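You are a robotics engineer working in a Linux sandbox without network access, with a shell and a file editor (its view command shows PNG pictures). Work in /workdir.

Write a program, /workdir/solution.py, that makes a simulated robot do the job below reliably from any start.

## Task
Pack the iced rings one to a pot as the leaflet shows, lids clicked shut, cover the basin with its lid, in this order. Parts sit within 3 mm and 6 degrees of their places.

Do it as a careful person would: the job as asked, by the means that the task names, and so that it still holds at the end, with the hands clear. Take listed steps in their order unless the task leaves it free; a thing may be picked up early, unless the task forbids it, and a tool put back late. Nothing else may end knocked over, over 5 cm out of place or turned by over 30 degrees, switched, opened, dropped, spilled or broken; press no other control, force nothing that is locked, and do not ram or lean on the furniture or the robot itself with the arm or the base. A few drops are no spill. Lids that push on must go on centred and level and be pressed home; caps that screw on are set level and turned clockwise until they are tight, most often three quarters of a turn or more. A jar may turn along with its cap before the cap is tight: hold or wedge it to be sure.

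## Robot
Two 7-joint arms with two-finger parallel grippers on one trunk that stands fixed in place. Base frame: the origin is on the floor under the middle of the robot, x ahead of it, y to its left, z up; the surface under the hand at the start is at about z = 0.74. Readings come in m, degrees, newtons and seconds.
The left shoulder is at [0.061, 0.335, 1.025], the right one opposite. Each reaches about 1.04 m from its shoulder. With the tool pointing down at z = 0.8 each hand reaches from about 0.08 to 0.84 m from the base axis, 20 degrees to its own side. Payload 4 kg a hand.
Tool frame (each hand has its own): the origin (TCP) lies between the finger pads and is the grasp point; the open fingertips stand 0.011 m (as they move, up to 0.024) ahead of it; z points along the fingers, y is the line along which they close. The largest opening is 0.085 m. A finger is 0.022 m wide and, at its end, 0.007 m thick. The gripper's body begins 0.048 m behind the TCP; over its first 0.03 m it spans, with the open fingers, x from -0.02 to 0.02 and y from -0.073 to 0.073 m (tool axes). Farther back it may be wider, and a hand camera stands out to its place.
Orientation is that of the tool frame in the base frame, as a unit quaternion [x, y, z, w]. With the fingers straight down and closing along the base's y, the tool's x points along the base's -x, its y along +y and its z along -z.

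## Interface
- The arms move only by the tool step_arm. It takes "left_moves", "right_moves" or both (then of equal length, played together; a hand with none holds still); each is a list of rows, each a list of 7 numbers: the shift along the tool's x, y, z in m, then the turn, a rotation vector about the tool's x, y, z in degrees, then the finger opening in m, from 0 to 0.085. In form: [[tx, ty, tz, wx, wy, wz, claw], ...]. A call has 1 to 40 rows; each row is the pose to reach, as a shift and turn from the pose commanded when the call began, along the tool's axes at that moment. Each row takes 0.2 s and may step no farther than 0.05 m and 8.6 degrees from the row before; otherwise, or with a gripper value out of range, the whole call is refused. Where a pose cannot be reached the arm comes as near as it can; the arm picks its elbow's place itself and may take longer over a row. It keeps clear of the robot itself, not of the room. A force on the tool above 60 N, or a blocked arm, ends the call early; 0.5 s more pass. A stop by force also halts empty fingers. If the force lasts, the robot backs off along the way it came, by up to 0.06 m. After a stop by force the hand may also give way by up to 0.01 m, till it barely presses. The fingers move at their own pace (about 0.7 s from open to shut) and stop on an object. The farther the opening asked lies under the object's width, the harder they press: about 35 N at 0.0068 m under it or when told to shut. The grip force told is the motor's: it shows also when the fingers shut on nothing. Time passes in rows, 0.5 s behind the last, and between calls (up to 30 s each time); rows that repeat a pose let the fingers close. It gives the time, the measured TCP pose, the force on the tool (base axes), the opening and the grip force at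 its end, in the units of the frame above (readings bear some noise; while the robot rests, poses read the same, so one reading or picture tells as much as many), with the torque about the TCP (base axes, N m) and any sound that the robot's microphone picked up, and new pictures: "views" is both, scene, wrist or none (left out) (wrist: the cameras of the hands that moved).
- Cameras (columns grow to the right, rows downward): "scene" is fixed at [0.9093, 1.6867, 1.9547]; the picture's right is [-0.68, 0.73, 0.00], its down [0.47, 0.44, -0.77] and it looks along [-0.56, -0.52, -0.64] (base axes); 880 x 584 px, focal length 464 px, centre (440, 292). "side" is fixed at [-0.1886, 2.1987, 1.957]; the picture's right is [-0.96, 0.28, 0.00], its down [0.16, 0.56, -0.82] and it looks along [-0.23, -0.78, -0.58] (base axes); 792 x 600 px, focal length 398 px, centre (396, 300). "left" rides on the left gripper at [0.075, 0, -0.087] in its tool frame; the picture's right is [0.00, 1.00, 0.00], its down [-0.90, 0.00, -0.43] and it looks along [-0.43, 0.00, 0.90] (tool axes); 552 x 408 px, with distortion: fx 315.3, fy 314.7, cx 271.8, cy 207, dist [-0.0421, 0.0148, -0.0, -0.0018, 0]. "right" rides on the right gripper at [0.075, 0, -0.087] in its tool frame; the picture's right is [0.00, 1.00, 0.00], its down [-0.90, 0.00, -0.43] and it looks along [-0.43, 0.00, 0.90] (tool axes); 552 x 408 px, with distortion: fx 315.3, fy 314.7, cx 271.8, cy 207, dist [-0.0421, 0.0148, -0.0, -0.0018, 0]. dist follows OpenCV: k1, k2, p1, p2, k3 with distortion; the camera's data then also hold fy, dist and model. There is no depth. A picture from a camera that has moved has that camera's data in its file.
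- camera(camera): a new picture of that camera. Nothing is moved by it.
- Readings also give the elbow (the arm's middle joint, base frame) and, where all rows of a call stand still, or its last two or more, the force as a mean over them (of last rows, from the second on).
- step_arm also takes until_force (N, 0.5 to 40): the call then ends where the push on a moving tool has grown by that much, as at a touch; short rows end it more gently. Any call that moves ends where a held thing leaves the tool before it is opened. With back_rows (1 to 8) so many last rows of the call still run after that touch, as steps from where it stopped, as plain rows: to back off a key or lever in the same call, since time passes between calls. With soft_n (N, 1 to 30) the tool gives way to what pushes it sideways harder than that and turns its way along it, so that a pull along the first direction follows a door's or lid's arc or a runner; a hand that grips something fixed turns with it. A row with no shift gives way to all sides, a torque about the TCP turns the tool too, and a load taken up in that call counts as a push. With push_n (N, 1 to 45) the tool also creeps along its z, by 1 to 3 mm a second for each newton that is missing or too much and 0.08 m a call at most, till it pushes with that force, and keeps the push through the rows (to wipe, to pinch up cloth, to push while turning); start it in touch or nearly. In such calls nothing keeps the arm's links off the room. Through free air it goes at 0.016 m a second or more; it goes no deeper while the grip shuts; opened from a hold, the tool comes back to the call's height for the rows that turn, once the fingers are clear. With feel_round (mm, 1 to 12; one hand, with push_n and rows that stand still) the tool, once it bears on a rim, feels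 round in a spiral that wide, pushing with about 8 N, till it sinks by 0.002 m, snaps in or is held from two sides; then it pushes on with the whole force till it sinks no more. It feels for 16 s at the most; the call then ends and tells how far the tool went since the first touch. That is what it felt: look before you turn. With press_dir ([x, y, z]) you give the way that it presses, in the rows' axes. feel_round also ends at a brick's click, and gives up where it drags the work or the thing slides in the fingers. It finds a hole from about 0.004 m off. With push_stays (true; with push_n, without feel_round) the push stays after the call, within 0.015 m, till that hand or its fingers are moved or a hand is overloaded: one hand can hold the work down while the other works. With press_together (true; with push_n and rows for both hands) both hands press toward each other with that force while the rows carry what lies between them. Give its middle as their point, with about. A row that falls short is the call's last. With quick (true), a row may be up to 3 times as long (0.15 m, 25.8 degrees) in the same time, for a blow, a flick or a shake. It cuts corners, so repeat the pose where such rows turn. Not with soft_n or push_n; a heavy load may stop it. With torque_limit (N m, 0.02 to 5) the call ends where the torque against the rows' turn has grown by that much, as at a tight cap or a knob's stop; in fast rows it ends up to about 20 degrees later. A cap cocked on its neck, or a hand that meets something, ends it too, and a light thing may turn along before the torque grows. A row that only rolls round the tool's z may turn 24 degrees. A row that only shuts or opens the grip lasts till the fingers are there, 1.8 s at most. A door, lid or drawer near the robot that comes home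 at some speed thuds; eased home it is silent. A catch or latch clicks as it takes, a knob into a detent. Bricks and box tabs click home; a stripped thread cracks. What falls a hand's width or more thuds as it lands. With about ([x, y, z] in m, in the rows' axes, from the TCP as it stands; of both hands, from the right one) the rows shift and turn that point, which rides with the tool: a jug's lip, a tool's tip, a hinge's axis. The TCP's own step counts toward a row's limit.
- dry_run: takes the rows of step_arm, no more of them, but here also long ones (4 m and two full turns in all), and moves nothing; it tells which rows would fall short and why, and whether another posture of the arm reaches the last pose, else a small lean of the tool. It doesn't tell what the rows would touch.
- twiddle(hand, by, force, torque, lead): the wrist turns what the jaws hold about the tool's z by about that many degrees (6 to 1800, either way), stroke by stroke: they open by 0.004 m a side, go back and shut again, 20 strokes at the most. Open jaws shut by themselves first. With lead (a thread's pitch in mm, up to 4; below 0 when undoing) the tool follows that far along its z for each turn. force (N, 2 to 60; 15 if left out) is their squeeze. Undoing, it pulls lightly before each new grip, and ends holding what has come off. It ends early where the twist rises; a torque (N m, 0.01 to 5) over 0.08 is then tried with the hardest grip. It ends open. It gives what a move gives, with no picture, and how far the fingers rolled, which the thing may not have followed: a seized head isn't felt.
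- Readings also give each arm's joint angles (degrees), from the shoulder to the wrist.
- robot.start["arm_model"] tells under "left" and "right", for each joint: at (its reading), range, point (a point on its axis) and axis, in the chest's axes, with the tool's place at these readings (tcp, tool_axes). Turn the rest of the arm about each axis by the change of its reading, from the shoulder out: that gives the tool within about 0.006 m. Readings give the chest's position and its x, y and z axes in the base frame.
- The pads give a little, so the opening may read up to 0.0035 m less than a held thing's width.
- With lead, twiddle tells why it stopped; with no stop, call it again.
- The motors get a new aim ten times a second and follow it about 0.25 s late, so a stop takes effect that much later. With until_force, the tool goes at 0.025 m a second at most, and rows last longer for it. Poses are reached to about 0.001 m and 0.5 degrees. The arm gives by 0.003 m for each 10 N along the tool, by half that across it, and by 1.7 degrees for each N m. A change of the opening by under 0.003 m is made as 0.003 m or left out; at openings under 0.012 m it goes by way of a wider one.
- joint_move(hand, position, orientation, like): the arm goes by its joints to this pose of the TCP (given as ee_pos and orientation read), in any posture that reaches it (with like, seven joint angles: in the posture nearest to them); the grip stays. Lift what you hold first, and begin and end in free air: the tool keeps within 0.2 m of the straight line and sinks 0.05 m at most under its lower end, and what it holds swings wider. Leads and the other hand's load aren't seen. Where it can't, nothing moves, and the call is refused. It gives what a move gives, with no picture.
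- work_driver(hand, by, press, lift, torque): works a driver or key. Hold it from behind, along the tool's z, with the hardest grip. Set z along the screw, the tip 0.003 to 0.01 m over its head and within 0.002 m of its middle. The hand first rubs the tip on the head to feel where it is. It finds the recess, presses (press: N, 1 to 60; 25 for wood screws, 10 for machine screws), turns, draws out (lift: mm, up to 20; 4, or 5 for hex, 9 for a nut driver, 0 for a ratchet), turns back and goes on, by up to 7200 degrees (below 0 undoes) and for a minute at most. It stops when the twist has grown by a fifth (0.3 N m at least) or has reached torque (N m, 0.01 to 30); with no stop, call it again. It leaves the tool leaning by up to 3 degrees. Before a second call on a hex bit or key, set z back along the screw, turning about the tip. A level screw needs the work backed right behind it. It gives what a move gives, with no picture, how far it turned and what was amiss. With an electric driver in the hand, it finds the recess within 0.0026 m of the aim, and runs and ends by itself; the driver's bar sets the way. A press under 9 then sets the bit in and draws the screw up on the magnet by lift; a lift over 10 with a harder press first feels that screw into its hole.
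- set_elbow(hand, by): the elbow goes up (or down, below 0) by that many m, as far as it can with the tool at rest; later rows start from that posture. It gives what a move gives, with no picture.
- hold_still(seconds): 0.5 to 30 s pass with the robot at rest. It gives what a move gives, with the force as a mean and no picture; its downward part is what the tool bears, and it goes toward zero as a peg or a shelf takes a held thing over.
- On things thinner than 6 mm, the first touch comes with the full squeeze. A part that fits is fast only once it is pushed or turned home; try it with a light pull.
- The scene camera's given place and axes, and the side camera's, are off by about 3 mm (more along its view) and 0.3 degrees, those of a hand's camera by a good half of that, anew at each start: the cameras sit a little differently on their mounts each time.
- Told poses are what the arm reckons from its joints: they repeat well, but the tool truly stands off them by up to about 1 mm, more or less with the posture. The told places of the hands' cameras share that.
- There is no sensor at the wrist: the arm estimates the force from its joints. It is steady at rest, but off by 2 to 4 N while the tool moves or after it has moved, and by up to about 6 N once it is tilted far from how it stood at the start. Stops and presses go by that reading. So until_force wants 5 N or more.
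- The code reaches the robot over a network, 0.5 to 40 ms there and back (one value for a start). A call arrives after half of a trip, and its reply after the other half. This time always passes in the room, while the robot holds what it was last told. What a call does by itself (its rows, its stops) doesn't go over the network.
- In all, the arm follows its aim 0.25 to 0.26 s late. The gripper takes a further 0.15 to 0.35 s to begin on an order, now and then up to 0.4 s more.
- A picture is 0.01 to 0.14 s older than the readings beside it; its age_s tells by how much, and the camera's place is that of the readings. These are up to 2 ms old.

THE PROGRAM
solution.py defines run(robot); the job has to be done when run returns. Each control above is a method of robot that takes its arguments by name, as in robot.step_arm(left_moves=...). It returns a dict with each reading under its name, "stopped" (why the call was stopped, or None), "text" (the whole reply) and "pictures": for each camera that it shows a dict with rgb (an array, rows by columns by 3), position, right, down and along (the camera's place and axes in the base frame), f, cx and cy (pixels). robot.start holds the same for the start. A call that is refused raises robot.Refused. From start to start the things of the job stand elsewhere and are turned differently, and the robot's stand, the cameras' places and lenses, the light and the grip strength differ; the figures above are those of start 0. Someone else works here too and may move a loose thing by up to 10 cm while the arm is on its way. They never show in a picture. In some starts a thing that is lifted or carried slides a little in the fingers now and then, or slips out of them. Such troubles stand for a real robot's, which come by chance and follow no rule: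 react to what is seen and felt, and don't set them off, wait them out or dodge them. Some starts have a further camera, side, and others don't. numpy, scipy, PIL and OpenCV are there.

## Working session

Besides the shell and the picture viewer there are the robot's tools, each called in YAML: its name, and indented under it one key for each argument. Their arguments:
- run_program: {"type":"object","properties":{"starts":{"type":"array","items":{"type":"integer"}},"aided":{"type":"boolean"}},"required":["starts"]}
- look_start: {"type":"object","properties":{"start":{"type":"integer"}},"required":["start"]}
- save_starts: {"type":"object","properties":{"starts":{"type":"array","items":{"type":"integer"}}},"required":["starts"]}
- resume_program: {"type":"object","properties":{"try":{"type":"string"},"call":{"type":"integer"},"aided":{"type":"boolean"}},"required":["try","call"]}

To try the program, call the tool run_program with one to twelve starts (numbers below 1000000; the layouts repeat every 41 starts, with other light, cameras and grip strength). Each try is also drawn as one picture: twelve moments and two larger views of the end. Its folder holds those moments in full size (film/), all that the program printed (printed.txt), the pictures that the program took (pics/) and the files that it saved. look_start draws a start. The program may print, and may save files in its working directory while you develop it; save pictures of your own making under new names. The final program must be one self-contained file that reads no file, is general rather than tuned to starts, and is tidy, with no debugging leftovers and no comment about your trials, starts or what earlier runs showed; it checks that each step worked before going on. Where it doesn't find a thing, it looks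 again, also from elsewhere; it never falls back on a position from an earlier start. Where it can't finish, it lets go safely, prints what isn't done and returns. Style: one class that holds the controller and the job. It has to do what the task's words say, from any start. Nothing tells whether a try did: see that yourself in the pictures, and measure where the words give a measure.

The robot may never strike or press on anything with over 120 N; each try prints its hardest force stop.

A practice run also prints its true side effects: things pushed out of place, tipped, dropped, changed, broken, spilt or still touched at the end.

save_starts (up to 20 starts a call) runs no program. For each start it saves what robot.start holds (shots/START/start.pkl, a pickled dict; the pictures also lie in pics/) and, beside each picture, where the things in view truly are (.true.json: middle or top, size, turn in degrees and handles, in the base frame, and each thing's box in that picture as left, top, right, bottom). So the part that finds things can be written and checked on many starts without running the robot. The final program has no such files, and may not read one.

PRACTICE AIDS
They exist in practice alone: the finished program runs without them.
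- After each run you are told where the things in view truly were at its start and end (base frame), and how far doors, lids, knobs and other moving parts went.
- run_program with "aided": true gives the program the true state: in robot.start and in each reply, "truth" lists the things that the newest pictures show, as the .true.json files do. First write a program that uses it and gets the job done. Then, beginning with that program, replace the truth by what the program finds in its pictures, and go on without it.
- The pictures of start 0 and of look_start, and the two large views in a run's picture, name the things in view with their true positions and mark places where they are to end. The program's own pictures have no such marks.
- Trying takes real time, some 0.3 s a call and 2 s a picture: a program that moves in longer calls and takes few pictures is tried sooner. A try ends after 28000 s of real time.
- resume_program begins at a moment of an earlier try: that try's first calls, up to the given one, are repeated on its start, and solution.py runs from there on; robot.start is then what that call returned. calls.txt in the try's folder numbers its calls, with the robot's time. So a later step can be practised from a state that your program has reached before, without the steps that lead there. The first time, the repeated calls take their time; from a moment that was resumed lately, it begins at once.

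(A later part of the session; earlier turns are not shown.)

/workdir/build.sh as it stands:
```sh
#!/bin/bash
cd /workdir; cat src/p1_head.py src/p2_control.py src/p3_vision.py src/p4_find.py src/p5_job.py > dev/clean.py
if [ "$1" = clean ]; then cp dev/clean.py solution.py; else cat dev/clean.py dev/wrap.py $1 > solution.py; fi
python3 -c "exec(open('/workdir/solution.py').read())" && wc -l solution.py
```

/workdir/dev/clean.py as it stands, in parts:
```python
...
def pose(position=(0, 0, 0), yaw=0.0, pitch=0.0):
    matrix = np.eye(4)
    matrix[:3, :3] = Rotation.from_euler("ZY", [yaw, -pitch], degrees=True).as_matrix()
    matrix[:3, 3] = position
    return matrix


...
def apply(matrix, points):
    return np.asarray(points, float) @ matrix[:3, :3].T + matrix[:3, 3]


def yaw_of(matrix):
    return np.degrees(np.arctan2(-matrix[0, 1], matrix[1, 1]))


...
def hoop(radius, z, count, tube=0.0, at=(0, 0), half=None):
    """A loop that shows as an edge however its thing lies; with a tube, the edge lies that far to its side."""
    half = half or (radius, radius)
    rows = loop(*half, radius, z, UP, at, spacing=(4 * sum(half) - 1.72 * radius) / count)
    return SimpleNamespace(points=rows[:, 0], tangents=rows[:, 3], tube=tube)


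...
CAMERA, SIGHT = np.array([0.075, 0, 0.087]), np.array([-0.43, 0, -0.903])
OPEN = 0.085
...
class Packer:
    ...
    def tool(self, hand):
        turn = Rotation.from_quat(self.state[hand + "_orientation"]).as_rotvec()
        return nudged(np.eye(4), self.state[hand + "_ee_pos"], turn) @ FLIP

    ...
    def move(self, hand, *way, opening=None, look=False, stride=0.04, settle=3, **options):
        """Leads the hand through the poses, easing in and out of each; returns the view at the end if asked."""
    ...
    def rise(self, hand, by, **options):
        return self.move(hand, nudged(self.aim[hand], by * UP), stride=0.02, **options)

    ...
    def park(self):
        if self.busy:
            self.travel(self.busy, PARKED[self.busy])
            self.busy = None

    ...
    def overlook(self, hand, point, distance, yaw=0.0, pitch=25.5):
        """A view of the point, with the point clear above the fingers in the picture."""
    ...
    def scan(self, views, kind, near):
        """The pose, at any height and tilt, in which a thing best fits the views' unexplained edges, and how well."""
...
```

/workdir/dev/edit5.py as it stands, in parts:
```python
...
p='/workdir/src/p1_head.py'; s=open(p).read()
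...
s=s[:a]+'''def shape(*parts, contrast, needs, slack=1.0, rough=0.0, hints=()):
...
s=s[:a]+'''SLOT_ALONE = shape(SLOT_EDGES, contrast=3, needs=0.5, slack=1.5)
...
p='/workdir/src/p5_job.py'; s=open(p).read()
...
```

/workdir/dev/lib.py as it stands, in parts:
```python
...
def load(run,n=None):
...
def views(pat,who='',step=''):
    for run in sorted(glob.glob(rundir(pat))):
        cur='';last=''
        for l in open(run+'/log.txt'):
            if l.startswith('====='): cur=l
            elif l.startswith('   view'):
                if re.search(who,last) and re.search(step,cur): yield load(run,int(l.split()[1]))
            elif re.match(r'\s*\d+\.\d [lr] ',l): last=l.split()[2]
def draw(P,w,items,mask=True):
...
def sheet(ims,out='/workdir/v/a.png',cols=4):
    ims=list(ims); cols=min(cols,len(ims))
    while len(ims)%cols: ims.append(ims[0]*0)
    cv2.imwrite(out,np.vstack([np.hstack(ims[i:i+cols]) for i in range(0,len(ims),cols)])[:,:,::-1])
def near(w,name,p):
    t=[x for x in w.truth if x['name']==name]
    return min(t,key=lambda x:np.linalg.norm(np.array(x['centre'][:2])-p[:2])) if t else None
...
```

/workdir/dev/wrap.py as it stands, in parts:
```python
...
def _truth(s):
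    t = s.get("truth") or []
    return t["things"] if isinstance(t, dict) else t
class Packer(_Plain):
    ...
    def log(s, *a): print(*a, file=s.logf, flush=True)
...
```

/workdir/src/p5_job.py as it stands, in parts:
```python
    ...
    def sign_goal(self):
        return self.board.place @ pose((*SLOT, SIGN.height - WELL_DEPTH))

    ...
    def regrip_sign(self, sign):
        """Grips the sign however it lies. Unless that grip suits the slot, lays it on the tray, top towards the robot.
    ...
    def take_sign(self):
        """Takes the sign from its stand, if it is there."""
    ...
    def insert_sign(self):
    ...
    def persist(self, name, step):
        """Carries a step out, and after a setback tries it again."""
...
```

```bash
cd /workdir; cat > dev/x_rel.py <<'E'

_R = Packer
class Packer(_R):
    def tsign(s):
        t = [x for x in _truth(s.state) if x["name"] == "flavour sign"]
        return t[0] if t else None
    def work(s):
        for name, step in [("find the board", s.get_ready), ("cal", partial(s.calibrate, "right")), ("survey", s.survey), ("exp", s.exp)]:
            if not s.persist(name, step): return
        s.park()
    def exp(s):
        if s.setbacks > 1: return
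        if not s.load: s.take_sign()
        for k in range(9):
            style = "ABC"[k % 3]
            s.insert_sign()
            before = s.tsign()
            load, s.load = s.load, None
            h = load.hand
            if style == "B":
                s.move(h, s.tool(h), opening=0.0705)
                s.move(h, opening=0.074)
            if style == "C":
                s.move(h, s.tool(h), opening=0.072)
            s.move(h, s.tool(h), opening=OPEN)
            s.rise(h, 0.045)
            g = s.sign_goal()
            v = s.overlook("right", g[:3, 3], 0.2, yaw_of(g), 45)
            t = s.tsign()
            off = (np.array(t["centre"]) - apply(g, (0, 0, -0.03))) * 1e3
            s.log("REL", style, before and before["tilt"], t["tilt"], off.round(1))
            print("REL", style, before and before["tilt"], t["tilt"], off.round(1))
            lean = -np.sign(off[0]) * t["tilt"]
            sign = g @ pose((0, 0, -0.055), pitch=-lean) @ pose((0, 0, 0.055))
            if k < 8: s.regrip_sign(sign)
E
python3 - <<'E'
import sys; sys.path.insert(0,'/workdir/dev')
from lib import *
g=pose((0,0,0))@pose((0,0,-.055),pitch=4.5)@pose((0,0,.055)); print(g[:3,3])
E
sed -i 's/pitch=-lean/pitch=lean/' dev/x_rel.py; ./build.sh dev/x_rel.py
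```

```text
[-0.0043  0.     -0.0002]
1542 solution.py
```

run_program:
  starts: [114,116,112,101,104,107]
  aided: true

```text
start 114: the program ran to its end; ended at 421 s after 152 calls; force stops 0; side effects: none; picture: runs/042_start114/film.png
truly, at the start (base frame, m): filling board middle [0.665, 0.041, 0.748], turned -91.0 degrees; biscuit pot middle [0.397, -0.216, 0.756], turned 130.0 degrees; iced ring middle [0.652, 0.392, 0.75], turned -87.0 degrees; biscuit pot middle [0.412, -0.316, 0.756], turned 128.0 degrees; iced ring middle [0.544, 0.446, 0.75], turned -37.0 degrees; biscuit pot middle [0.441, -0.389, 0.756], turned -82.0 degrees; iced ring middle [0.6, 0.389, 0.75], turned 13.0 degrees; biscuit pot middle [0.496, -0.208, 0.756], turned -82.0 degrees; iced ring middle [0.7, 0.455, 0.75], turned 63.0 degrees; biscuit pot middle [0.508, -0.293, 0.756], turned -82.0 degrees; iced ring middle [0.548, 0.386, 0.75], turned 113.0 degrees; biscuit pot middle [0.519, -0.378, 0.756], turned -82.0 degrees; iced ring middle [0.648, 0.452, 0.75], turned 163.0 degrees; flavour sign middle [0.727, -0.263, 0.774], turned -82.0 degrees; pot lid middle [0.574, -0.197, 0.752], turned -82.0 degrees; pot lid middle [0.586, -0.282, 0.752], turned -82.0 degrees
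truly, at the end (base frame, m): filling board middle [0.665, 0.041, 0.748], turned -91.0 degrees; biscuit pot middle [0.397, -0.216, 0.756], turned 130.0 degrees; iced ring middle [0.652, 0.392, 0.75], turned -87.0 degrees; biscuit pot middle [0.412, -0.316, 0.756], turned 128.0 degrees; iced ring middle [0.544, 0.446, 0.75], turned -37.0 degrees; biscuit pot middle [0.441, -0.389, 0.756], turned -82.0 degrees; iced ring middle [0.6, 0.389, 0.75], turned 13.0 degrees; biscuit pot middle [0.496, -0.208, 0.756], turned -82.0 degrees; iced ring middle [0.7, 0.455, 0.75], turned 63.0 degrees; biscuit pot middle [0.508, -0.293, 0.756], turned -82.0 degrees; iced ring middle [0.548, 0.386, 0.75], turned 113.0 degrees; biscuit pot middle [0.519, -0.378, 0.756], turned -82.0 degrees; iced ring middle [0.648, 0.452, 0.75], turned 163.0 degrees; flavour sign middle [0.743, 0.04, 0.777], turned -91.0 degrees; pot lid middle [0.574, -0.197, 0.752], turned -82.0 degrees; pot lid middle [0.586, -0.282, 0.752], turned -82.0 degrees
REL A 0 0 [-0.1 -0.1  0. ]
REL B 0 7 [-3.   0.1  0. ]
REL C 0 0 [0.  0.2 0. ]
REL A 0 0 [0.2 1.  0. ]
REL B 0 0 [0.3 0.  0. ]
REL C 0 0 [0.1 0.1 0. ]
REL A 0 0 [0.2 0.1 0. ]
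REL B 0 0 [0.1 0.  0. ]
REL C 0 0 [-0.2  0.2  0. ]

start 116: the program ran to its end; ended at 413 s after 151 calls; force stops 0; side effects: none; picture: runs/042_start116/film.png
truly, at the start (base frame, m): filling board middle [0.729, 0.087, 0.748], turned -90.0 degrees; biscuit pot middle [0.479, -0.136, 0.756], turned -94.0 degrees; iced ring middle [0.619, 0.421, 0.75], turned 172.0 degrees; biscuit pot middle [0.474, -0.222, 0.756], turned -94.0 degrees; iced ring middle [0.693, 0.516, 0.75], turned -138.0 degrees; biscuit pot middle [0.468, -0.308, 0.756], turned -94.0 degrees; iced ring middle [0.626, 0.473, 0.75], turned -88.0 degrees; biscuit pot middle [0.558, -0.141, 0.756], turned -94.0 degrees; iced ring middle [0.67, 0.361, 0.75], turned -38.0 degrees; biscuit pot middle [0.553, -0.227, 0.756], turned -94.0 degrees; iced ring middle [0.634, 0.524, 0.75], turned 12.0 degrees; biscuit pot middle [0.547, -0.313, 0.756], turned -94.0 degrees; iced ring middle [0.678, 0.413, 0.75], turned 62.0 degrees; flavour sign middle [0.773, -0.242, 0.774], turned -94.0 degrees; pot lid middle [0.637, -0.147, 0.752], turned -94.0 degrees; pot lid middle [0.631, -0.232, 0.752], turned -94.0 degrees
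truly, at the end (base frame, m): filling board middle [0.729, 0.086, 0.748], turned -90.0 degrees; biscuit pot middle [0.479, -0.136, 0.756], turned -94.0 degrees; iced ring middle [0.619, 0.421, 0.75], turned 172.0 degrees; biscuit pot middle [0.474, -0.222, 0.756], turned -94.0 degrees; iced ring middle [0.693, 0.516, 0.75], turned -138.0 degrees; biscuit pot middle [0.468, -0.308, 0.756], turned -94.0 degrees; iced ring middle [0.626, 0.473, 0.75], turned -88.0 degrees; biscuit pot middle [0.558, -0.141, 0.756], turned -94.0 degrees; iced ring middle [0.67, 0.361, 0.75], turned -38.0 degrees; biscuit pot middle [0.553, -0.227, 0.756], turned -94.0 degrees; iced ring middle [0.634, 0.524, 0.75], turned 12.0 degrees; biscuit pot middle [0.547, -0.313, 0.756], turned -94.0 degrees; iced ring middle [0.678, 0.413, 0.75], turned 62.0 degrees; flavour sign middle [0.806, 0.087, 0.777], turned -90.0 degrees; pot lid middle [0.637, -0.147, 0.752], turned -94.0 degrees; pot lid middle [0.632, -0.232, 0.752], turned -94.0 degrees
REL A 0 0 [-0.4 -0.1  0. ]
REL B 1 0 [0.8 1.5 0. ]
REL C 0 0 [1.  0.4 0. ]
REL A 0 0 [0.8 0.8 0. ]
REL B 0 0 [0.6 0.4 0. ]
REL C 0 0 [ 1.1 -0.3  0. ]
REL A 0 0 [0.9 0.7 0. ]
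REL B 0 0 [1.  0.7 0. ]
REL C 0 0 [0.1 0.5 0. ]

start 112: the program ran to its end; ended at 447 s after 163 calls; force stops 0; side effects: none; picture: runs/042_start112/film.png
truly, at the start (base frame, m): filling board middle [0.617, 0.075, 0.748], turned -89.0 degrees; biscuit pot middle [0.384, -0.153, 0.756], turned -91.0 degrees; iced ring middle [0.567, 0.44, 0.75], turned 1.0 degrees; biscuit pot middle [0.382, -0.239, 0.756], turned -91.0 degrees; iced ring middle [0.508, 0.336, 0.75], turned 51.0 degrees; biscuit pot middle [0.381, -0.325, 0.756], turned -91.0 degrees; iced ring middle [0.568, 0.388, 0.75], turned 101.0 degrees; biscuit pot middle [0.463, -0.154, 0.756], turned -91.0 degrees; iced ring middle [0.506, 0.491, 0.75], turned 151.0 degrees; biscuit pot middle [0.461, -0.24, 0.756], turned -91.0 degrees; iced ring middle [0.568, 0.336, 0.75], turned -159.0 degrees; biscuit pot middle [0.46, -0.326, 0.756], turned -91.0 degrees; iced ring middle [0.507, 0.439, 0.75], turned -109.0 degrees; flavour sign middle [0.682, -0.243, 0.774], turned -91.0 degrees; pot lid middle [0.542, -0.155, 0.752], turned -91.0 degrees; pot lid middle [0.54, -0.241, 0.752], turned -91.0 degrees
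truly, at the end (base frame, m): filling board middle [0.617, 0.075, 0.748], turned -88.0 degrees; biscuit pot middle [0.384, -0.153, 0.756], turned -91.0 degrees; iced ring middle [0.567, 0.44, 0.75], turned 1.0 degrees; biscuit pot middle [0.382, -0.239, 0.756], turned -91.0 degrees; iced ring middle [0.508, 0.336, 0.75], turned 51.0 degrees; biscuit pot middle [0.381, -0.325, 0.756], turned -91.0 degrees; iced ring middle [0.568, 0.388, 0.75], turned 101.0 degrees; biscuit pot middle [0.463, -0.154, 0.756], turned -91.0 degrees; iced ring middle [0.506, 0.491, 0.75], turned 151.0 degrees; biscuit pot middle [0.461, -0.24, 0.756], turned -91.0 degrees; iced ring middle [0.568, 0.336, 0.75], turned -159.0 degrees; biscuit pot middle [0.46, -0.326, 0.756], turned -91.0 degrees; iced ring middle [0.507, 0.439, 0.75], turned -109.0 degrees; flavour sign middle [0.694, 0.078, 0.777], turned -88.0 degrees; pot lid middle [0.542, -0.155, 0.752], turned -91.0 degrees; pot lid middle [0.54, -0.241, 0.752], turned -91.0 degrees
REL A 1 6 [1.5 0.4 0. ]
REL B 0 0 [-1.2 -0.6  0. ]
REL C 0 4 [-3.4 -0.8  0. ]
REL A 0 0 [-0.4 -0.8  0. ]
REL B 0 0 [-1.4  0.1  0. ]
REL C 0 0 [-1.2 -0.   0. ]
REL A 1 0 [-1.3 -0.2  0. ]
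REL B 0 0 [-1.  -0.2  0. ]
REL C 0 0 [-2.1 -0.2  0. ]

start 101: the program ran to its end; ended at 417 s after 151 calls; force stops 0; side effects: none; picture: runs/042_start101/film.png
truly, at the start (base frame, m): filling board middle [0.726, -0.058, 0.748], turned -90.0 degrees; biscuit pot middle [0.481, -0.286, 0.756], turned -92.0 degrees; iced ring middle [0.715, 0.297, 0.75], turned -87.0 degrees; biscuit pot middle [0.479, -0.372, 0.756], turned -92.0 degrees; iced ring middle [0.608, 0.351, 0.75], turned -37.0 degrees; biscuit pot middle [0.461, -0.472, 0.756], turned -42.0 degrees; iced ring middle [0.663, 0.294, 0.75], turned 13.0 degrees; biscuit pot middle [0.56, -0.288, 0.756], turned -92.0 degrees; iced ring middle [0.764, 0.359, 0.75], turned 63.0 degrees; biscuit pot middle [0.558, -0.374, 0.756], turned -92.0 degrees; iced ring middle [0.611, 0.291, 0.75], turned 113.0 degrees; biscuit pot middle [0.555, -0.46, 0.756], turned -92.0 degrees; iced ring middle [0.712, 0.357, 0.75], turned 163.0 degrees; flavour sign middle [0.779, -0.381, 0.774], turned -92.0 degrees; pot lid middle [0.639, -0.29, 0.752], turned -92.0 degrees; pot lid middle [0.637, -0.376, 0.752], turned -92.0 degrees
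truly, at the end (base frame, m): filling board middle [0.726, -0.057, 0.748], turned -90.0 degrees; biscuit pot middle [0.481, -0.286, 0.756], turned -92.0 degrees; iced ring middle [0.715, 0.297, 0.75], turned -87.0 degrees; biscuit pot middle [0.479, -0.372, 0.756], turned -92.0 degrees; iced ring middle [0.608, 0.351, 0.75], turned -37.0 degrees; biscuit pot middle [0.461, -0.472, 0.756], turned -42.0 degrees; iced ring middle [0.663, 0.294, 0.75], turned 13.0 degrees; biscuit pot middle [0.56, -0.288, 0.756], turned -92.0 degrees; iced ring middle [0.764, 0.359, 0.75], turned 63.0 degrees; biscuit pot middle [0.558, -0.374, 0.756], turned -92.0 degrees; iced ring middle [0.611, 0.291, 0.75], turned 113.0 degrees; biscuit pot middle [0.555, -0.46, 0.756], turned -92.0 degrees; iced ring middle [0.712, 0.357, 0.75], turned 163.0 degrees; flavour sign middle [0.807, -0.057, 0.777], turned -90.0 degrees; pot lid middle [0.639, -0.29, 0.752], turned -92.0 degrees; pot lid middle [0.637, -0.376, 0.752], turned -92.0 degrees
REL A 0 0 [ 0.7 -1.6  0. ]
REL B 0 0 [ 0.7 -1.5  0. ]
REL C 0 0 [ 0.7 -1.5  0. ]
REL A 0 0 [ 0.7 -1.5  0. ]
REL B 0 0 [ 0.7 -0.5  0. ]
REL C 0 0 [-0.2 -1.7  0. ]
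REL A 0 0 [ 0.8 -1.7  0. ]
REL B 0 0 [ 0.9 -1.8  0. ]
REL C 0 7 [ 3.9 -0.8  0. ]

start 104: the program ran to its end; ended at 424 s after 151 calls; force stops 0; side effects: none; picture: runs/042_start104/film.png
truly, at the start (base frame, m): filling board middle [0.715, 0.135, 0.748], turned -90.0 degrees; biscuit pot middle [0.469, -0.103, 0.756], turned -89.0 degrees; iced ring middle [0.656, 0.539, 0.75], turned 83.0 degrees; biscuit pot middle [0.471, -0.189, 0.756], turned -89.0 degrees; iced ring middle [0.752, 0.467, 0.75], turned 133.0 degrees; biscuit pot middle [0.473, -0.275, 0.756], turned -89.0 degrees; iced ring middle [0.707, 0.533, 0.75], turned -177.0 degrees; biscuit pot middle [0.548, -0.102, 0.756], turned -89.0 degrees; iced ring middle [0.597, 0.486, 0.75], turned -127.0 degrees; biscuit pot middle [0.55, -0.188, 0.756], turned -89.0 degrees; iced ring middle [0.759, 0.527, 0.75], turned -77.0 degrees; biscuit pot middle [0.551, -0.274, 0.756], turned -89.0 degrees; iced ring middle [0.648, 0.48, 0.75], turned -27.0 degrees; flavour sign middle [0.77, -0.182, 0.774], turned -89.0 degrees; pot lid middle [0.626, -0.1, 0.752], turned -89.0 degrees; pot lid middle [0.628, -0.186, 0.752], turned -89.0 degrees
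truly, at the end (base frame, m): filling board middle [0.715, 0.135, 0.748], turned -90.0 degrees; biscuit pot middle [0.469, -0.103, 0.756], turned -89.0 degrees; iced ring middle [0.656, 0.539, 0.75], turned 83.0 degrees; biscuit pot middle [0.471, -0.189, 0.756], turned -89.0 degrees; iced ring middle [0.752, 0.467, 0.75], turned 133.0 degrees; biscuit pot middle [0.473, -0.275, 0.756], turned -89.0 degrees; iced ring middle [0.707, 0.533, 0.75], turned -177.0 degrees; biscuit pot middle [0.548, -0.102, 0.756], turned -89.0 degrees; iced ring middle [0.597, 0.486, 0.75], turned -127.0 degrees; biscuit pot middle [0.55, -0.188, 0.756], turned -89.0 degrees; iced ring middle [0.759, 0.527, 0.75], turned -77.0 degrees; biscuit pot middle [0.551, -0.274, 0.756], turned -89.0 degrees; iced ring middle [0.648, 0.48, 0.75], turned -27.0 degrees; flavour sign middle [0.792, 0.135, 0.777], turned -90.0 degrees; pot lid middle [0.626, -0.1, 0.752], turned -89.0 degrees; pot lid middle [0.628, -0.186, 0.752], turned -89.0 degrees
REL A 0 0 [0.1 1.3 0. ]
REL B 0 0 [0. 0. 0.]
REL C 0 0 [0.  0.2 0. ]
REL A 0 0 [-0.1  1.1  0. ]
REL B 0 0 [-0.   0.3  0. ]
REL C 0 0 [-0.1  0.1  0. ]
REL A 0 0 [0.  1.3 0. ]
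REL B 0 0 [-0.1  1.2  0. ]
REL C 0 0 [-1.   0.3  0. ]

start 107: the program ran to its end; ended at 419 s after 151 calls; force stops 0; side effects: none; picture: runs/042_start107/film.png
truly, at the start (base frame, m): filling board middle [0.715, 0.035, 0.748], turned -90.0 degrees; biscuit pot middle [0.464, -0.212, 0.756], turned -89.0 degrees; iced ring middle [0.659, 0.33, 0.75], turned -175.0 degrees; biscuit pot middle [0.466, -0.297, 0.756], turned -89.0 degrees; iced ring middle [0.711, 0.438, 0.75], turned -125.0 degrees; biscuit pot middle [0.453, -0.394, 0.756], turned 125.0 degrees; iced ring middle [0.655, 0.382, 0.75], turned -75.0 degrees; biscuit pot middle [0.543, -0.21, 0.756], turned -89.0 degrees; iced ring middle [0.723, 0.283, 0.75], turned -25.0 degrees; biscuit pot middle [0.545, -0.296, 0.756], turned -89.0 degrees; iced ring middle [0.651, 0.433, 0.75], turned 25.0 degrees; biscuit pot middle [0.547, -0.382, 0.756], turned -89.0 degrees; iced ring middle [0.719, 0.334, 0.75], turned 75.0 degrees; flavour sign middle [0.766, -0.291, 0.774], turned -89.0 degrees; pot lid middle [0.622, -0.208, 0.752], turned -89.0 degrees; pot lid middle [0.624, -0.294, 0.752], turned -89.0 degrees
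truly, at the end (base frame, m): filling board middle [0.715, 0.035, 0.748], turned -90.0 degrees; biscuit pot middle [0.464, -0.212, 0.756], turned -89.0 degrees; iced ring middle [0.659, 0.33, 0.75], turned -175.0 degrees; biscuit pot middle [0.466, -0.297, 0.756], turned -89.0 degrees; iced ring middle [0.711, 0.438, 0.75], turned -125.0 degrees; biscuit pot middle [0.453, -0.394, 0.756], turned 125.0 degrees; iced ring middle [0.655, 0.382, 0.75], turned -75.0 degrees; biscuit pot middle [0.543, -0.21, 0.756], turned -89.0 degrees; iced ring middle [0.723, 0.283, 0.75], turned -25.0 degrees; biscuit pot middle [0.545, -0.296, 0.756], turned -89.0 degrees; iced ring middle [0.651, 0.433, 0.75], turned 25.0 degrees; biscuit pot middle [0.547, -0.382, 0.756], turned -89.0 degrees; iced ring middle [0.719, 0.334, 0.75], turned 75.0 degrees; flavour sign middle [0.793, 0.035, 0.777], turned -90.0 degrees; pot lid middle [0.622, -0.208, 0.752], turned -89.0 degrees; pot lid middle [0.624, -0.294, 0.752], turned -89.0 degrees
REL A 0 0 [-0.1  0.2  0. ]
REL B 0 0 [ 1.2 -0.7  0. ]
REL C 0 0 [-0.3 -0.9  0. ]
REL A 0 0 [-0.1 -0.7  0. ]
REL B 0 0 [-0.  -0.8  0. ]
REL C 0 0 [-0.  -0.9  0. ]
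REL A 0 0 [ 0.3 -1.1  0. ]
REL B 0 0 [-0.1 -1.   0. ]
REL C 0 0 [-0.1 -0.9  0. ]
```

```bash
cd /workdir; awk '/===== set the sign up/{f=1} f' runs/041_start112/log.txt | grep -E "SCAN|!!!!|rise|take_sign" | sed -E "s/ +/ /g; s/ q \[[^]]*\] ey [-0-9.]*//" | cut -c1-170 | head -30; python3 - <<'E'
import sys; sys.path.insert(0,'/workdir/dev')
from lib import *
ims=[]
for P,w in views('041_start112',step='sign'):
    ims.append(draw(P,w,[]))
    if len(ims)==9: print(near(w,'flavour sign',np.array([.68,-.2]))); break
sheet(ims,cols=3)
E
```

```text
1036.8 r set_sign>take_sign>overlook>travel n15 p [ 0.6096 -0.2411 0.8631] y-1 pi45 e [-0.6 -0.6 -0.7] 0.3 F [-1.7, 0.9, -0.6] w 0.0851 0.1 
 fit SIGN_FACE take_sign ok sup 1.00 sh 1.00 [ 0.6829 -0.2421 0.804 ] y-0.7 d [0.2 0. 0. ] err [0.9 0.9] top 0.804 tilt 0
1038.8 r set_sign>take_sign>travel n7 p [ 0.6766 -0.243 0.8471] y-1 pi52 e [-0.4 -0.9 -0.9] 0.3 F [-2.5, 1.4, -0.3] w 0.0851 0.0 
1041.0 r set_sign>take_sign>take>lower n8 p [ 0.677 -0.2422 0.8347] y-1 pi52 e [ 0. -0.1 0.1] 0.3 F [-3.2, 1.5, -0.9] w 0.0851 0.1 
1044.7 r set_sign>take_sign>take>seize>lower n15 p [ 0.6767 -0.2426 0.7924] y-0 pi52 e [-0.5 -0.2 -0.2] 0.3 F [-2.7, 0.4, -2.5] w 0.0851 0.1 
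1046.4 r set_sign>take_sign>take>seize n3 p [ 0.6767 -0.2426 0.7924] y-1 pi52 e [-0.3 -0.1 -0.1] 0.2 F [-2.8, 0.4, -2.4] w 0.07 6.7 
1047.9 r set_sign>take_sign>rise n5 p [ 0.6769 -0.2428 0.8176] y-1 pi52 e [ 0. -0.3 0.1] 0.1 F [-2.8, 1.6, -1.0] w 0.07 6.7 
!!!! RuntimeError('the load has left the fingers')
 SCAN 130 sign 0.27 [ 0.669 -0.138 0.75 ] tilt 15 off 50 err [ -8. 51. -35.] true tilt 23 t 11
 SCAN 133 sign 0.21 [ 0.715 -0.101 0.749] tilt 8 off 38 err [ 38. 88. -36.] true tilt 23 t 12
 SCAN 136 sign 0.23 [ 0.719 -0.014 0.749] tilt 12 off 13 err [ 42. 175. -36.] true tilt 23 t 14
 SCAN 139 sign 0.27 [0.646 0.015 0.758] tilt 27 off 40 err [-31. 204. -27.] true tilt 23 t 15
 SCAN 142 sign 0.27 [ 0.582 -0.018 0.76 ] tilt 18 off 72 err [-95. 171. -25.] true tilt 23 t 15
 SCAN 145 sign 0.24 [ 0.674 -0.137 0.742] tilt 30 off 66 err [ -3. 52. -43.] true tilt 23 t 14
 SCAN 148 sign 0.30 [ 0.681 -0.15 0.769] tilt 40 off 30 err [ 4. 39. -16.] true tilt 23 t 11
 SCAN 151 sign 0.26 [ 0.675 -0.266 0.738] tilt 21 off 26 err [ -2. -77. -47.] true tilt 23 t 11
 SCAN 154 sign 0.21 [ 0.713 -0.245 0.747] tilt 17 off 59 err [ 36. -56. -38.] true tilt 23 t 11
 SCAN 157 sign 0.28 [ 0.679 -0.149 0.763] tilt 32 off 51 err [ 2. 40. -22.] true tilt 23 t 10
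 SCAN 160 sign 0.29 [ 0.67 -0.137 0.74 ] tilt 14 off 42 err [ -7. 52. -45.] true tilt 23 t 10
 SCAN 163 sign 0.23 [ 0.676 -0.28 0.748] tilt 16 off 92 err [ -1. -91. -37.] true tilt 23 t 12
 SCAN 166 sign 0.28 [ 0.666 -0.346 0.747] tilt 4 off 39 err [ -11. -157. -38.] true tilt 23 t 9
 SCAN 169 sign 0.23 [ 0.675 -0.27 0.739] tilt 15 off 72 err [ -2. -81. -46.] true tilt 23 t 11
!!!! RuntimeError('the sign is not to be seen')
 SCAN 173 sign 0.28 [ 0.67 -0.138 0.742] tilt 7 off 50 err [ -7. 51. -43.] true tilt 23 t 11
 SCAN 176 sign 0.24 [ 0.754 -0.107 0.773] tilt 71 off 18 err [ 77. 82. -12.] true tilt 23 t 12
 SCAN 179 sign 0.22 [ 0.72 -0.015 0.746] tilt 11 off 14 err [ 43. 174. -39.] true tilt 23 t 10
 SCAN 182 sign 0.24 [0.647 0.015 0.762] tilt 30 off 41 err [-30. 204. -23.] true tilt 23 t 19
 SCAN 185 sign 0.24 [ 0.583 -0.017 0.757] tilt 16 off 73 err [-94. 172. -28.] true tilt 23 t 11
 SCAN 188 sign 0.26 [ 0.671 -0.141 0.751] tilt 13 off 61 err [ -6. 48. -34.] true tilt 23 t 12
 SCAN 191 sign 0.30 [ 0.682 -0.149 0.763] tilt 43 off 30 err [ 5. 40. -22.] true tilt 23 t 12
{'name': 'flavour sign', 'centre': [0.677, -0.189, 0.785], 'size': [0.07, 0.003, 0.06], 'yaw': -91.0, 'tilt': 23, 'foot_top_z': [0.744, 0.827]}
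```

View /workdir/v/a.png

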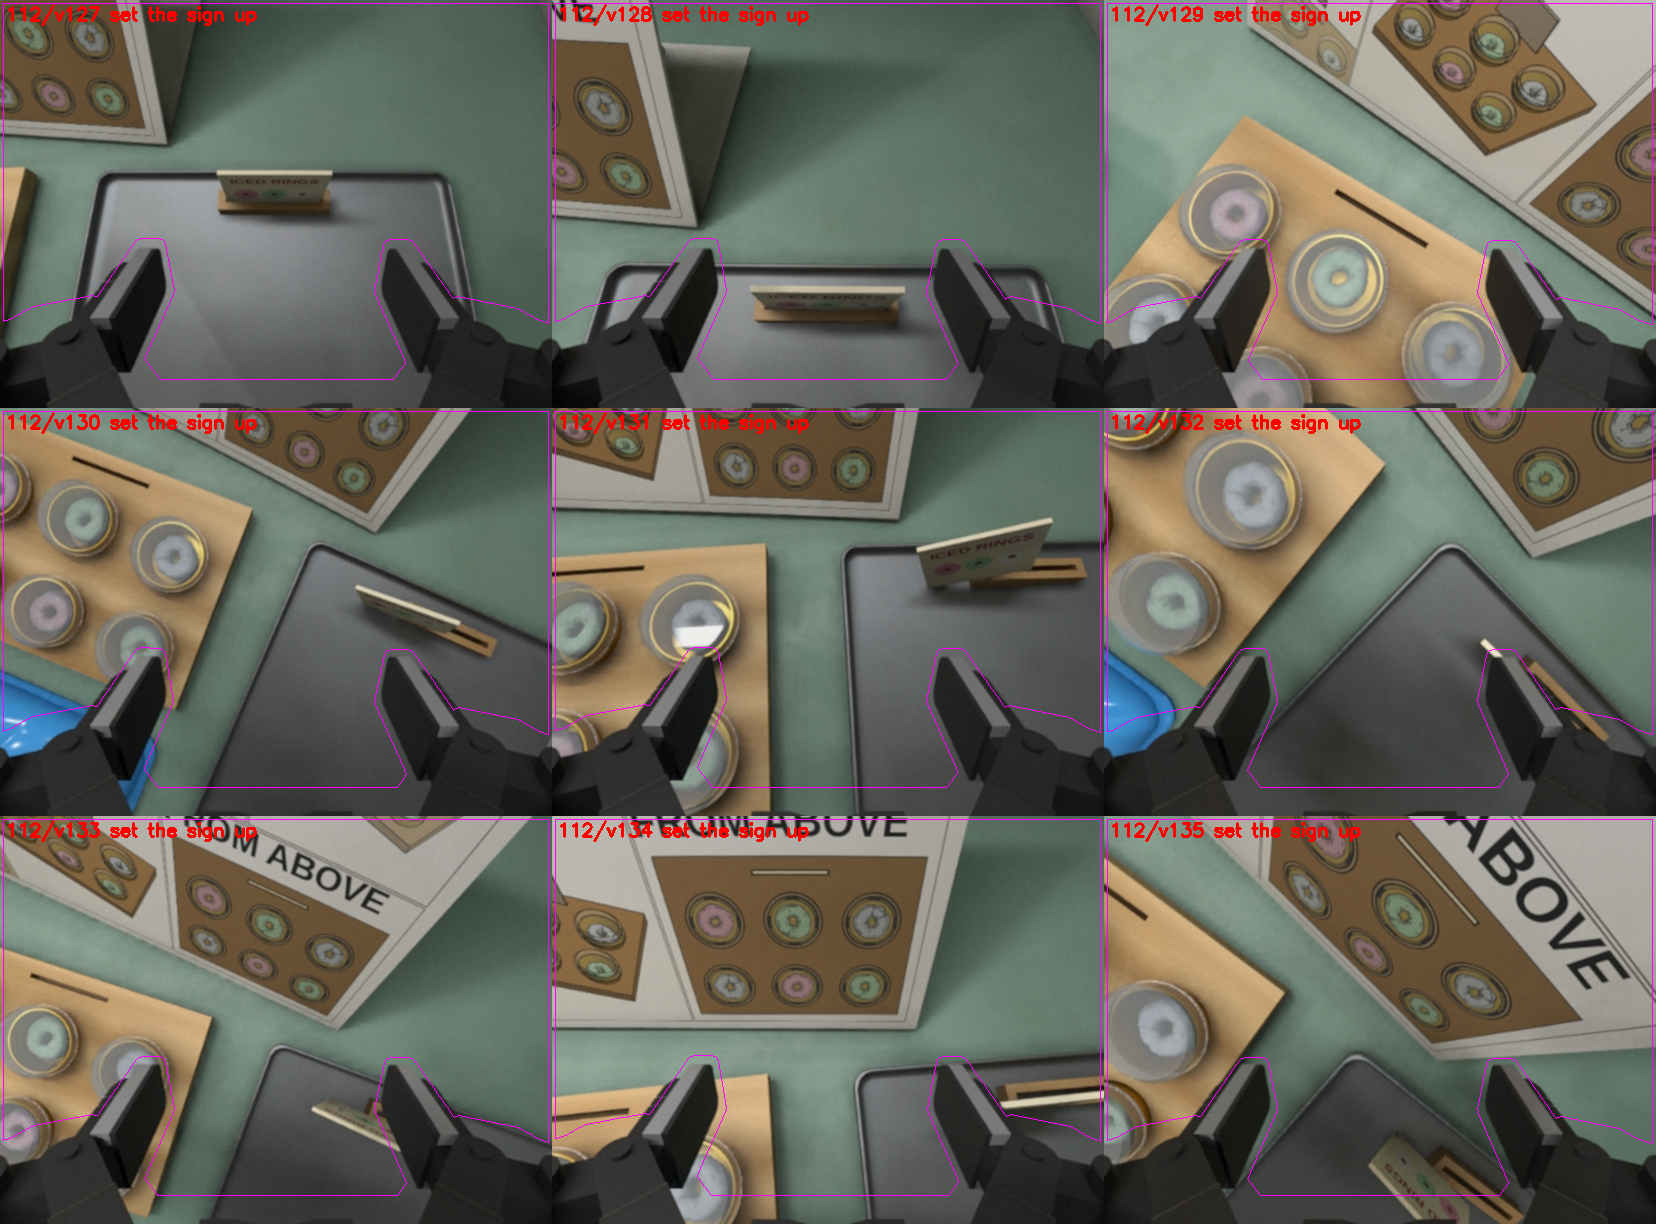

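```bash
cd /workdir; nproc; cat > dev/t_st.py <<'E'
import sys; sys.path.insert(0,'/workdir/dev')
from lib import *
from multiprocessing import Pool
ST=SimpleNamespace(name="sign", height=0.06, steepest=35, spins=True, likeness=(0.36, 0.6), hoops=[hoop(0, 0, 26, tube=0.0002, half=(0.0015, 0.035))])
def job(a):
    run,n=a
    L=[load(run,n+i) for i in range(3)]; P=L[0][0]; V=[w for _,w in L]
    c=V[0].camera; point=c[:3,3]+c[:3,2]*0.27; 
    point=apply(V[0].tool,CAMERA+0.27*SIGHT+[0.027,0,0])
    t0=time.time(); T,sc=P.scan(V,ST,point)
    t=[x for w in V for x in w.truth if x['name']=='flavour sign']
    s=''
    if t: t=t[0]; s=f"true {t['centre']} tilt {t['tilt']} top {t['foot_top_z'][1]} off {norm(point[:2]-t['centre'][:2])*1e3:.0f} err {((apply(T,(0,0,-.03))-t['centre'])*1e3).round()}"
    return f"{run} {n} {sc:.2f} {T[:3,3].round(3)} z {T[:3,2].round(2)} yaw {yaw_of(T):.0f} {s} t {time.time()-t0:.0f}"
jobs=[]
for r in sorted(glob.glob('/workdir/runs/0*')):
    if not os.path.exists(r+'/log.txt'): continue
    ns=[int(l.split()[1]) for l in open(r+'/log.txt') if l.startswith('   SCAN') and l.split()[2]=='sign']
    ns=[n for n in ns if os.path.exists(f'{r}/v{n:03d}.pkl')]
    k=14 if '041_start112' in r else 3 if '041' in r else 1
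    jobs+=[(os.path.basename(r),n) for n in ns[:k]]
print(len(jobs))
with Pool(4) as p:
    for l in p.imap(job,jobs): print(l,flush=True)
E
OMP_NUM_THREADS=1 timeout 550 python3 dev/t_st.py
```

```text
2
25
028_start38 4 0.31 [0.769 0.058 0.807] z [-0.03  0.06  1.  ] yaw 176 true [0.65, 0.042, 0.784] tilt 91 top 0.787 off 37 err [120.  14.  -7.] t 12
030_start38 4 0.35 [0.741 0.087 0.808] z [-0.3  -0.05  0.95] yaw 0 true [0.648, 0.041, 0.784] tilt 91 top 0.787 off 39 err [102.  47.  -5.] t 13
031_start38 4 0.33 [0.76  0.069 0.816] z [-0.14  0.05  0.99] yaw -4 true [0.65, 0.045, 0.784] tilt 91 top 0.786 off 34 err [115.  23.   2.] t 13
032_start38 4 0.36 [0.666 0.079 0.792] z [-0.22  0.06  0.97] yaw 90 true [0.652, 0.046, 0.784] tilt 91 top 0.787 off 35 err [ 21.  31. -21.] t 13
038_start101 166 0.33 [ 0.807 -0.025  0.828] z [-0.27 -0.14  0.95] yaw -179 true [0.824, -0.057, 0.756] tilt 62 top 0.771 off 22 err [-9. 36. 44.] t 13
041_start112 130 0.32 [ 0.696 -0.13   0.809] z [-0.26 -0.15  0.95] yaw 1 true [0.677, -0.189, 0.785] tilt 23 top 0.827 off 102 err [27. 64. -4.] t 12
041_start112 133 0.43 [ 0.802 -0.107  0.844] z [-0.05 -0.01  1.  ] yaw -5 true [0.677, -0.189, 0.785] tilt 23 top 0.827 off 123 err [127.  83.  30.] t 13
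041_start112 136 0.31 [ 0.74  -0.042  0.805] z [-0.54  0.01  0.84] yaw -5 true [0.677, -0.189, 0.785] tilt 23 top 0.827 off 178 err [ 80. 147.  -6.] t 12
041_start112 139 0.30 [ 0.702 -0.034  0.834] z [-0.19 -0.04  0.98] yaw -4 true [0.677, -0.189, 0.785] tilt 23 top 0.827 off 188 err [ 31. 156.  20.] t 13
041_start112 142 0.24 [ 0.663 -0.109  0.817] z [-0.51 -0.21  0.83] yaw -174 true [0.677, -0.189, 0.785] tilt 23 top 0.827 off 146 err [ 1. 86.  7.] t 15
041_start112 145 0.82 [ 0.677 -0.177  0.813] z [0.05 0.38 0.92] yaw 180 true [0.677, -0.189, 0.785] tilt 23 top 0.827 off 65 err [-1.  0.  1.] t 14
041_start112 148 0.88 [ 0.678 -0.178  0.813] z [0.17 0.39 0.91] yaw -0 true [0.677, -0.189, 0.785] tilt 23 top 0.827 off 35 err [-4. -0.  1.] t 13
041_start112 151 0.80 [ 0.677 -0.178  0.814] z [0.19 0.38 0.91] yaw 180 true [0.677, -0.189, 0.785] tilt 23 top 0.827 off 54 err [-5. -0.  2.] t 13
041_start112 154 0.24 [ 0.711 -0.24   0.799] z [ 0.25 -0.02  0.97] yaw 179 true [0.677, -0.189, 0.785] tilt 23 top 0.827 off 108 err [ 27. -51. -15.] t 13
041_start112 157 0.85 [ 0.678 -0.177  0.813] z [-0.04  0.39  0.92] yaw -1 true [0.677, -0.189, 0.785] tilt 23 top 0.827 off 55 err [2. 0. 0.] t 13
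041_start112 160 0.86 [ 0.677 -0.175  0.814] z [-0.07  0.37  0.93] yaw 180 true [0.677, -0.189, 0.785] tilt 23 top 0.827 off 47 err [2. 3. 1.] t 12
041_start112 163 0.23 [ 0.677 -0.178  0.814] z [-0.    0.4   0.92] yaw -2 true [0.677, -0.189, 0.785] tilt 23 top 0.827 off 98 err [-0. -1.  1.] t 10
041_start112 166 0.38 [ 0.668 -0.262  0.799] z [-0.    0.07  1.  ] yaw 176 true [0.677, -0.189, 0.785] tilt 23 top 0.827 off 136 err [ -9. -75. -16.] t 10
041_start112 169 0.31 [ 0.69  -0.261  0.794] z [-0.06  0.17  0.98] yaw 179 true [0.677, -0.189, 0.785] tilt 23 top 0.827 off 141 err [ 15. -77. -21.] t 10
041_start114 149 0.93 [0.75  0.042 0.806] z [ 0.21 -0.01  0.98] yaw -1 true [0.746, 0.04, 0.777] tilt 7 top 0.807 off 3 err [-2.  2. -0.] t 11
041_start114 152 0.77 [0.75  0.041 0.807] z [-0.23 -0.01  0.97] yaw -1 true [0.746, 0.04, 0.777] tilt 7 top 0.807 off 89 err [11.  1.  1.] t 12
041_start114 155 0.58 [0.75  0.047 0.807] z [ 0.15 -0.    0.99] yaw 179 true [0.746, 0.04, 0.777] tilt 7 top 0.807 off 88 err [-0.  7. -0.] t 12
041_start116 131 0.94 [0.8   0.087 0.807] z [ 0.12 -0.02  0.99] yaw 1 true [0.804, 0.087, 0.777] tilt 7 top 0.807 off 3 err [-8.  1.  0.] t 13
041_start116 134 0.83 [0.8   0.086 0.805] z [-0.13  0.04  0.99] yaw 0 true [0.804, 0.087, 0.777] tilt 7 top 0.807 off 55 err [-0. -2. -2.] t 12
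041_start116 137 0.62 [0.8   0.088 0.805] z [0.17 0.03 0.98] yaw -180 true [0.804, 0.087, 0.777] tilt 7 top 0.807 off 53 err [-9. -0. -2.] t 8
```

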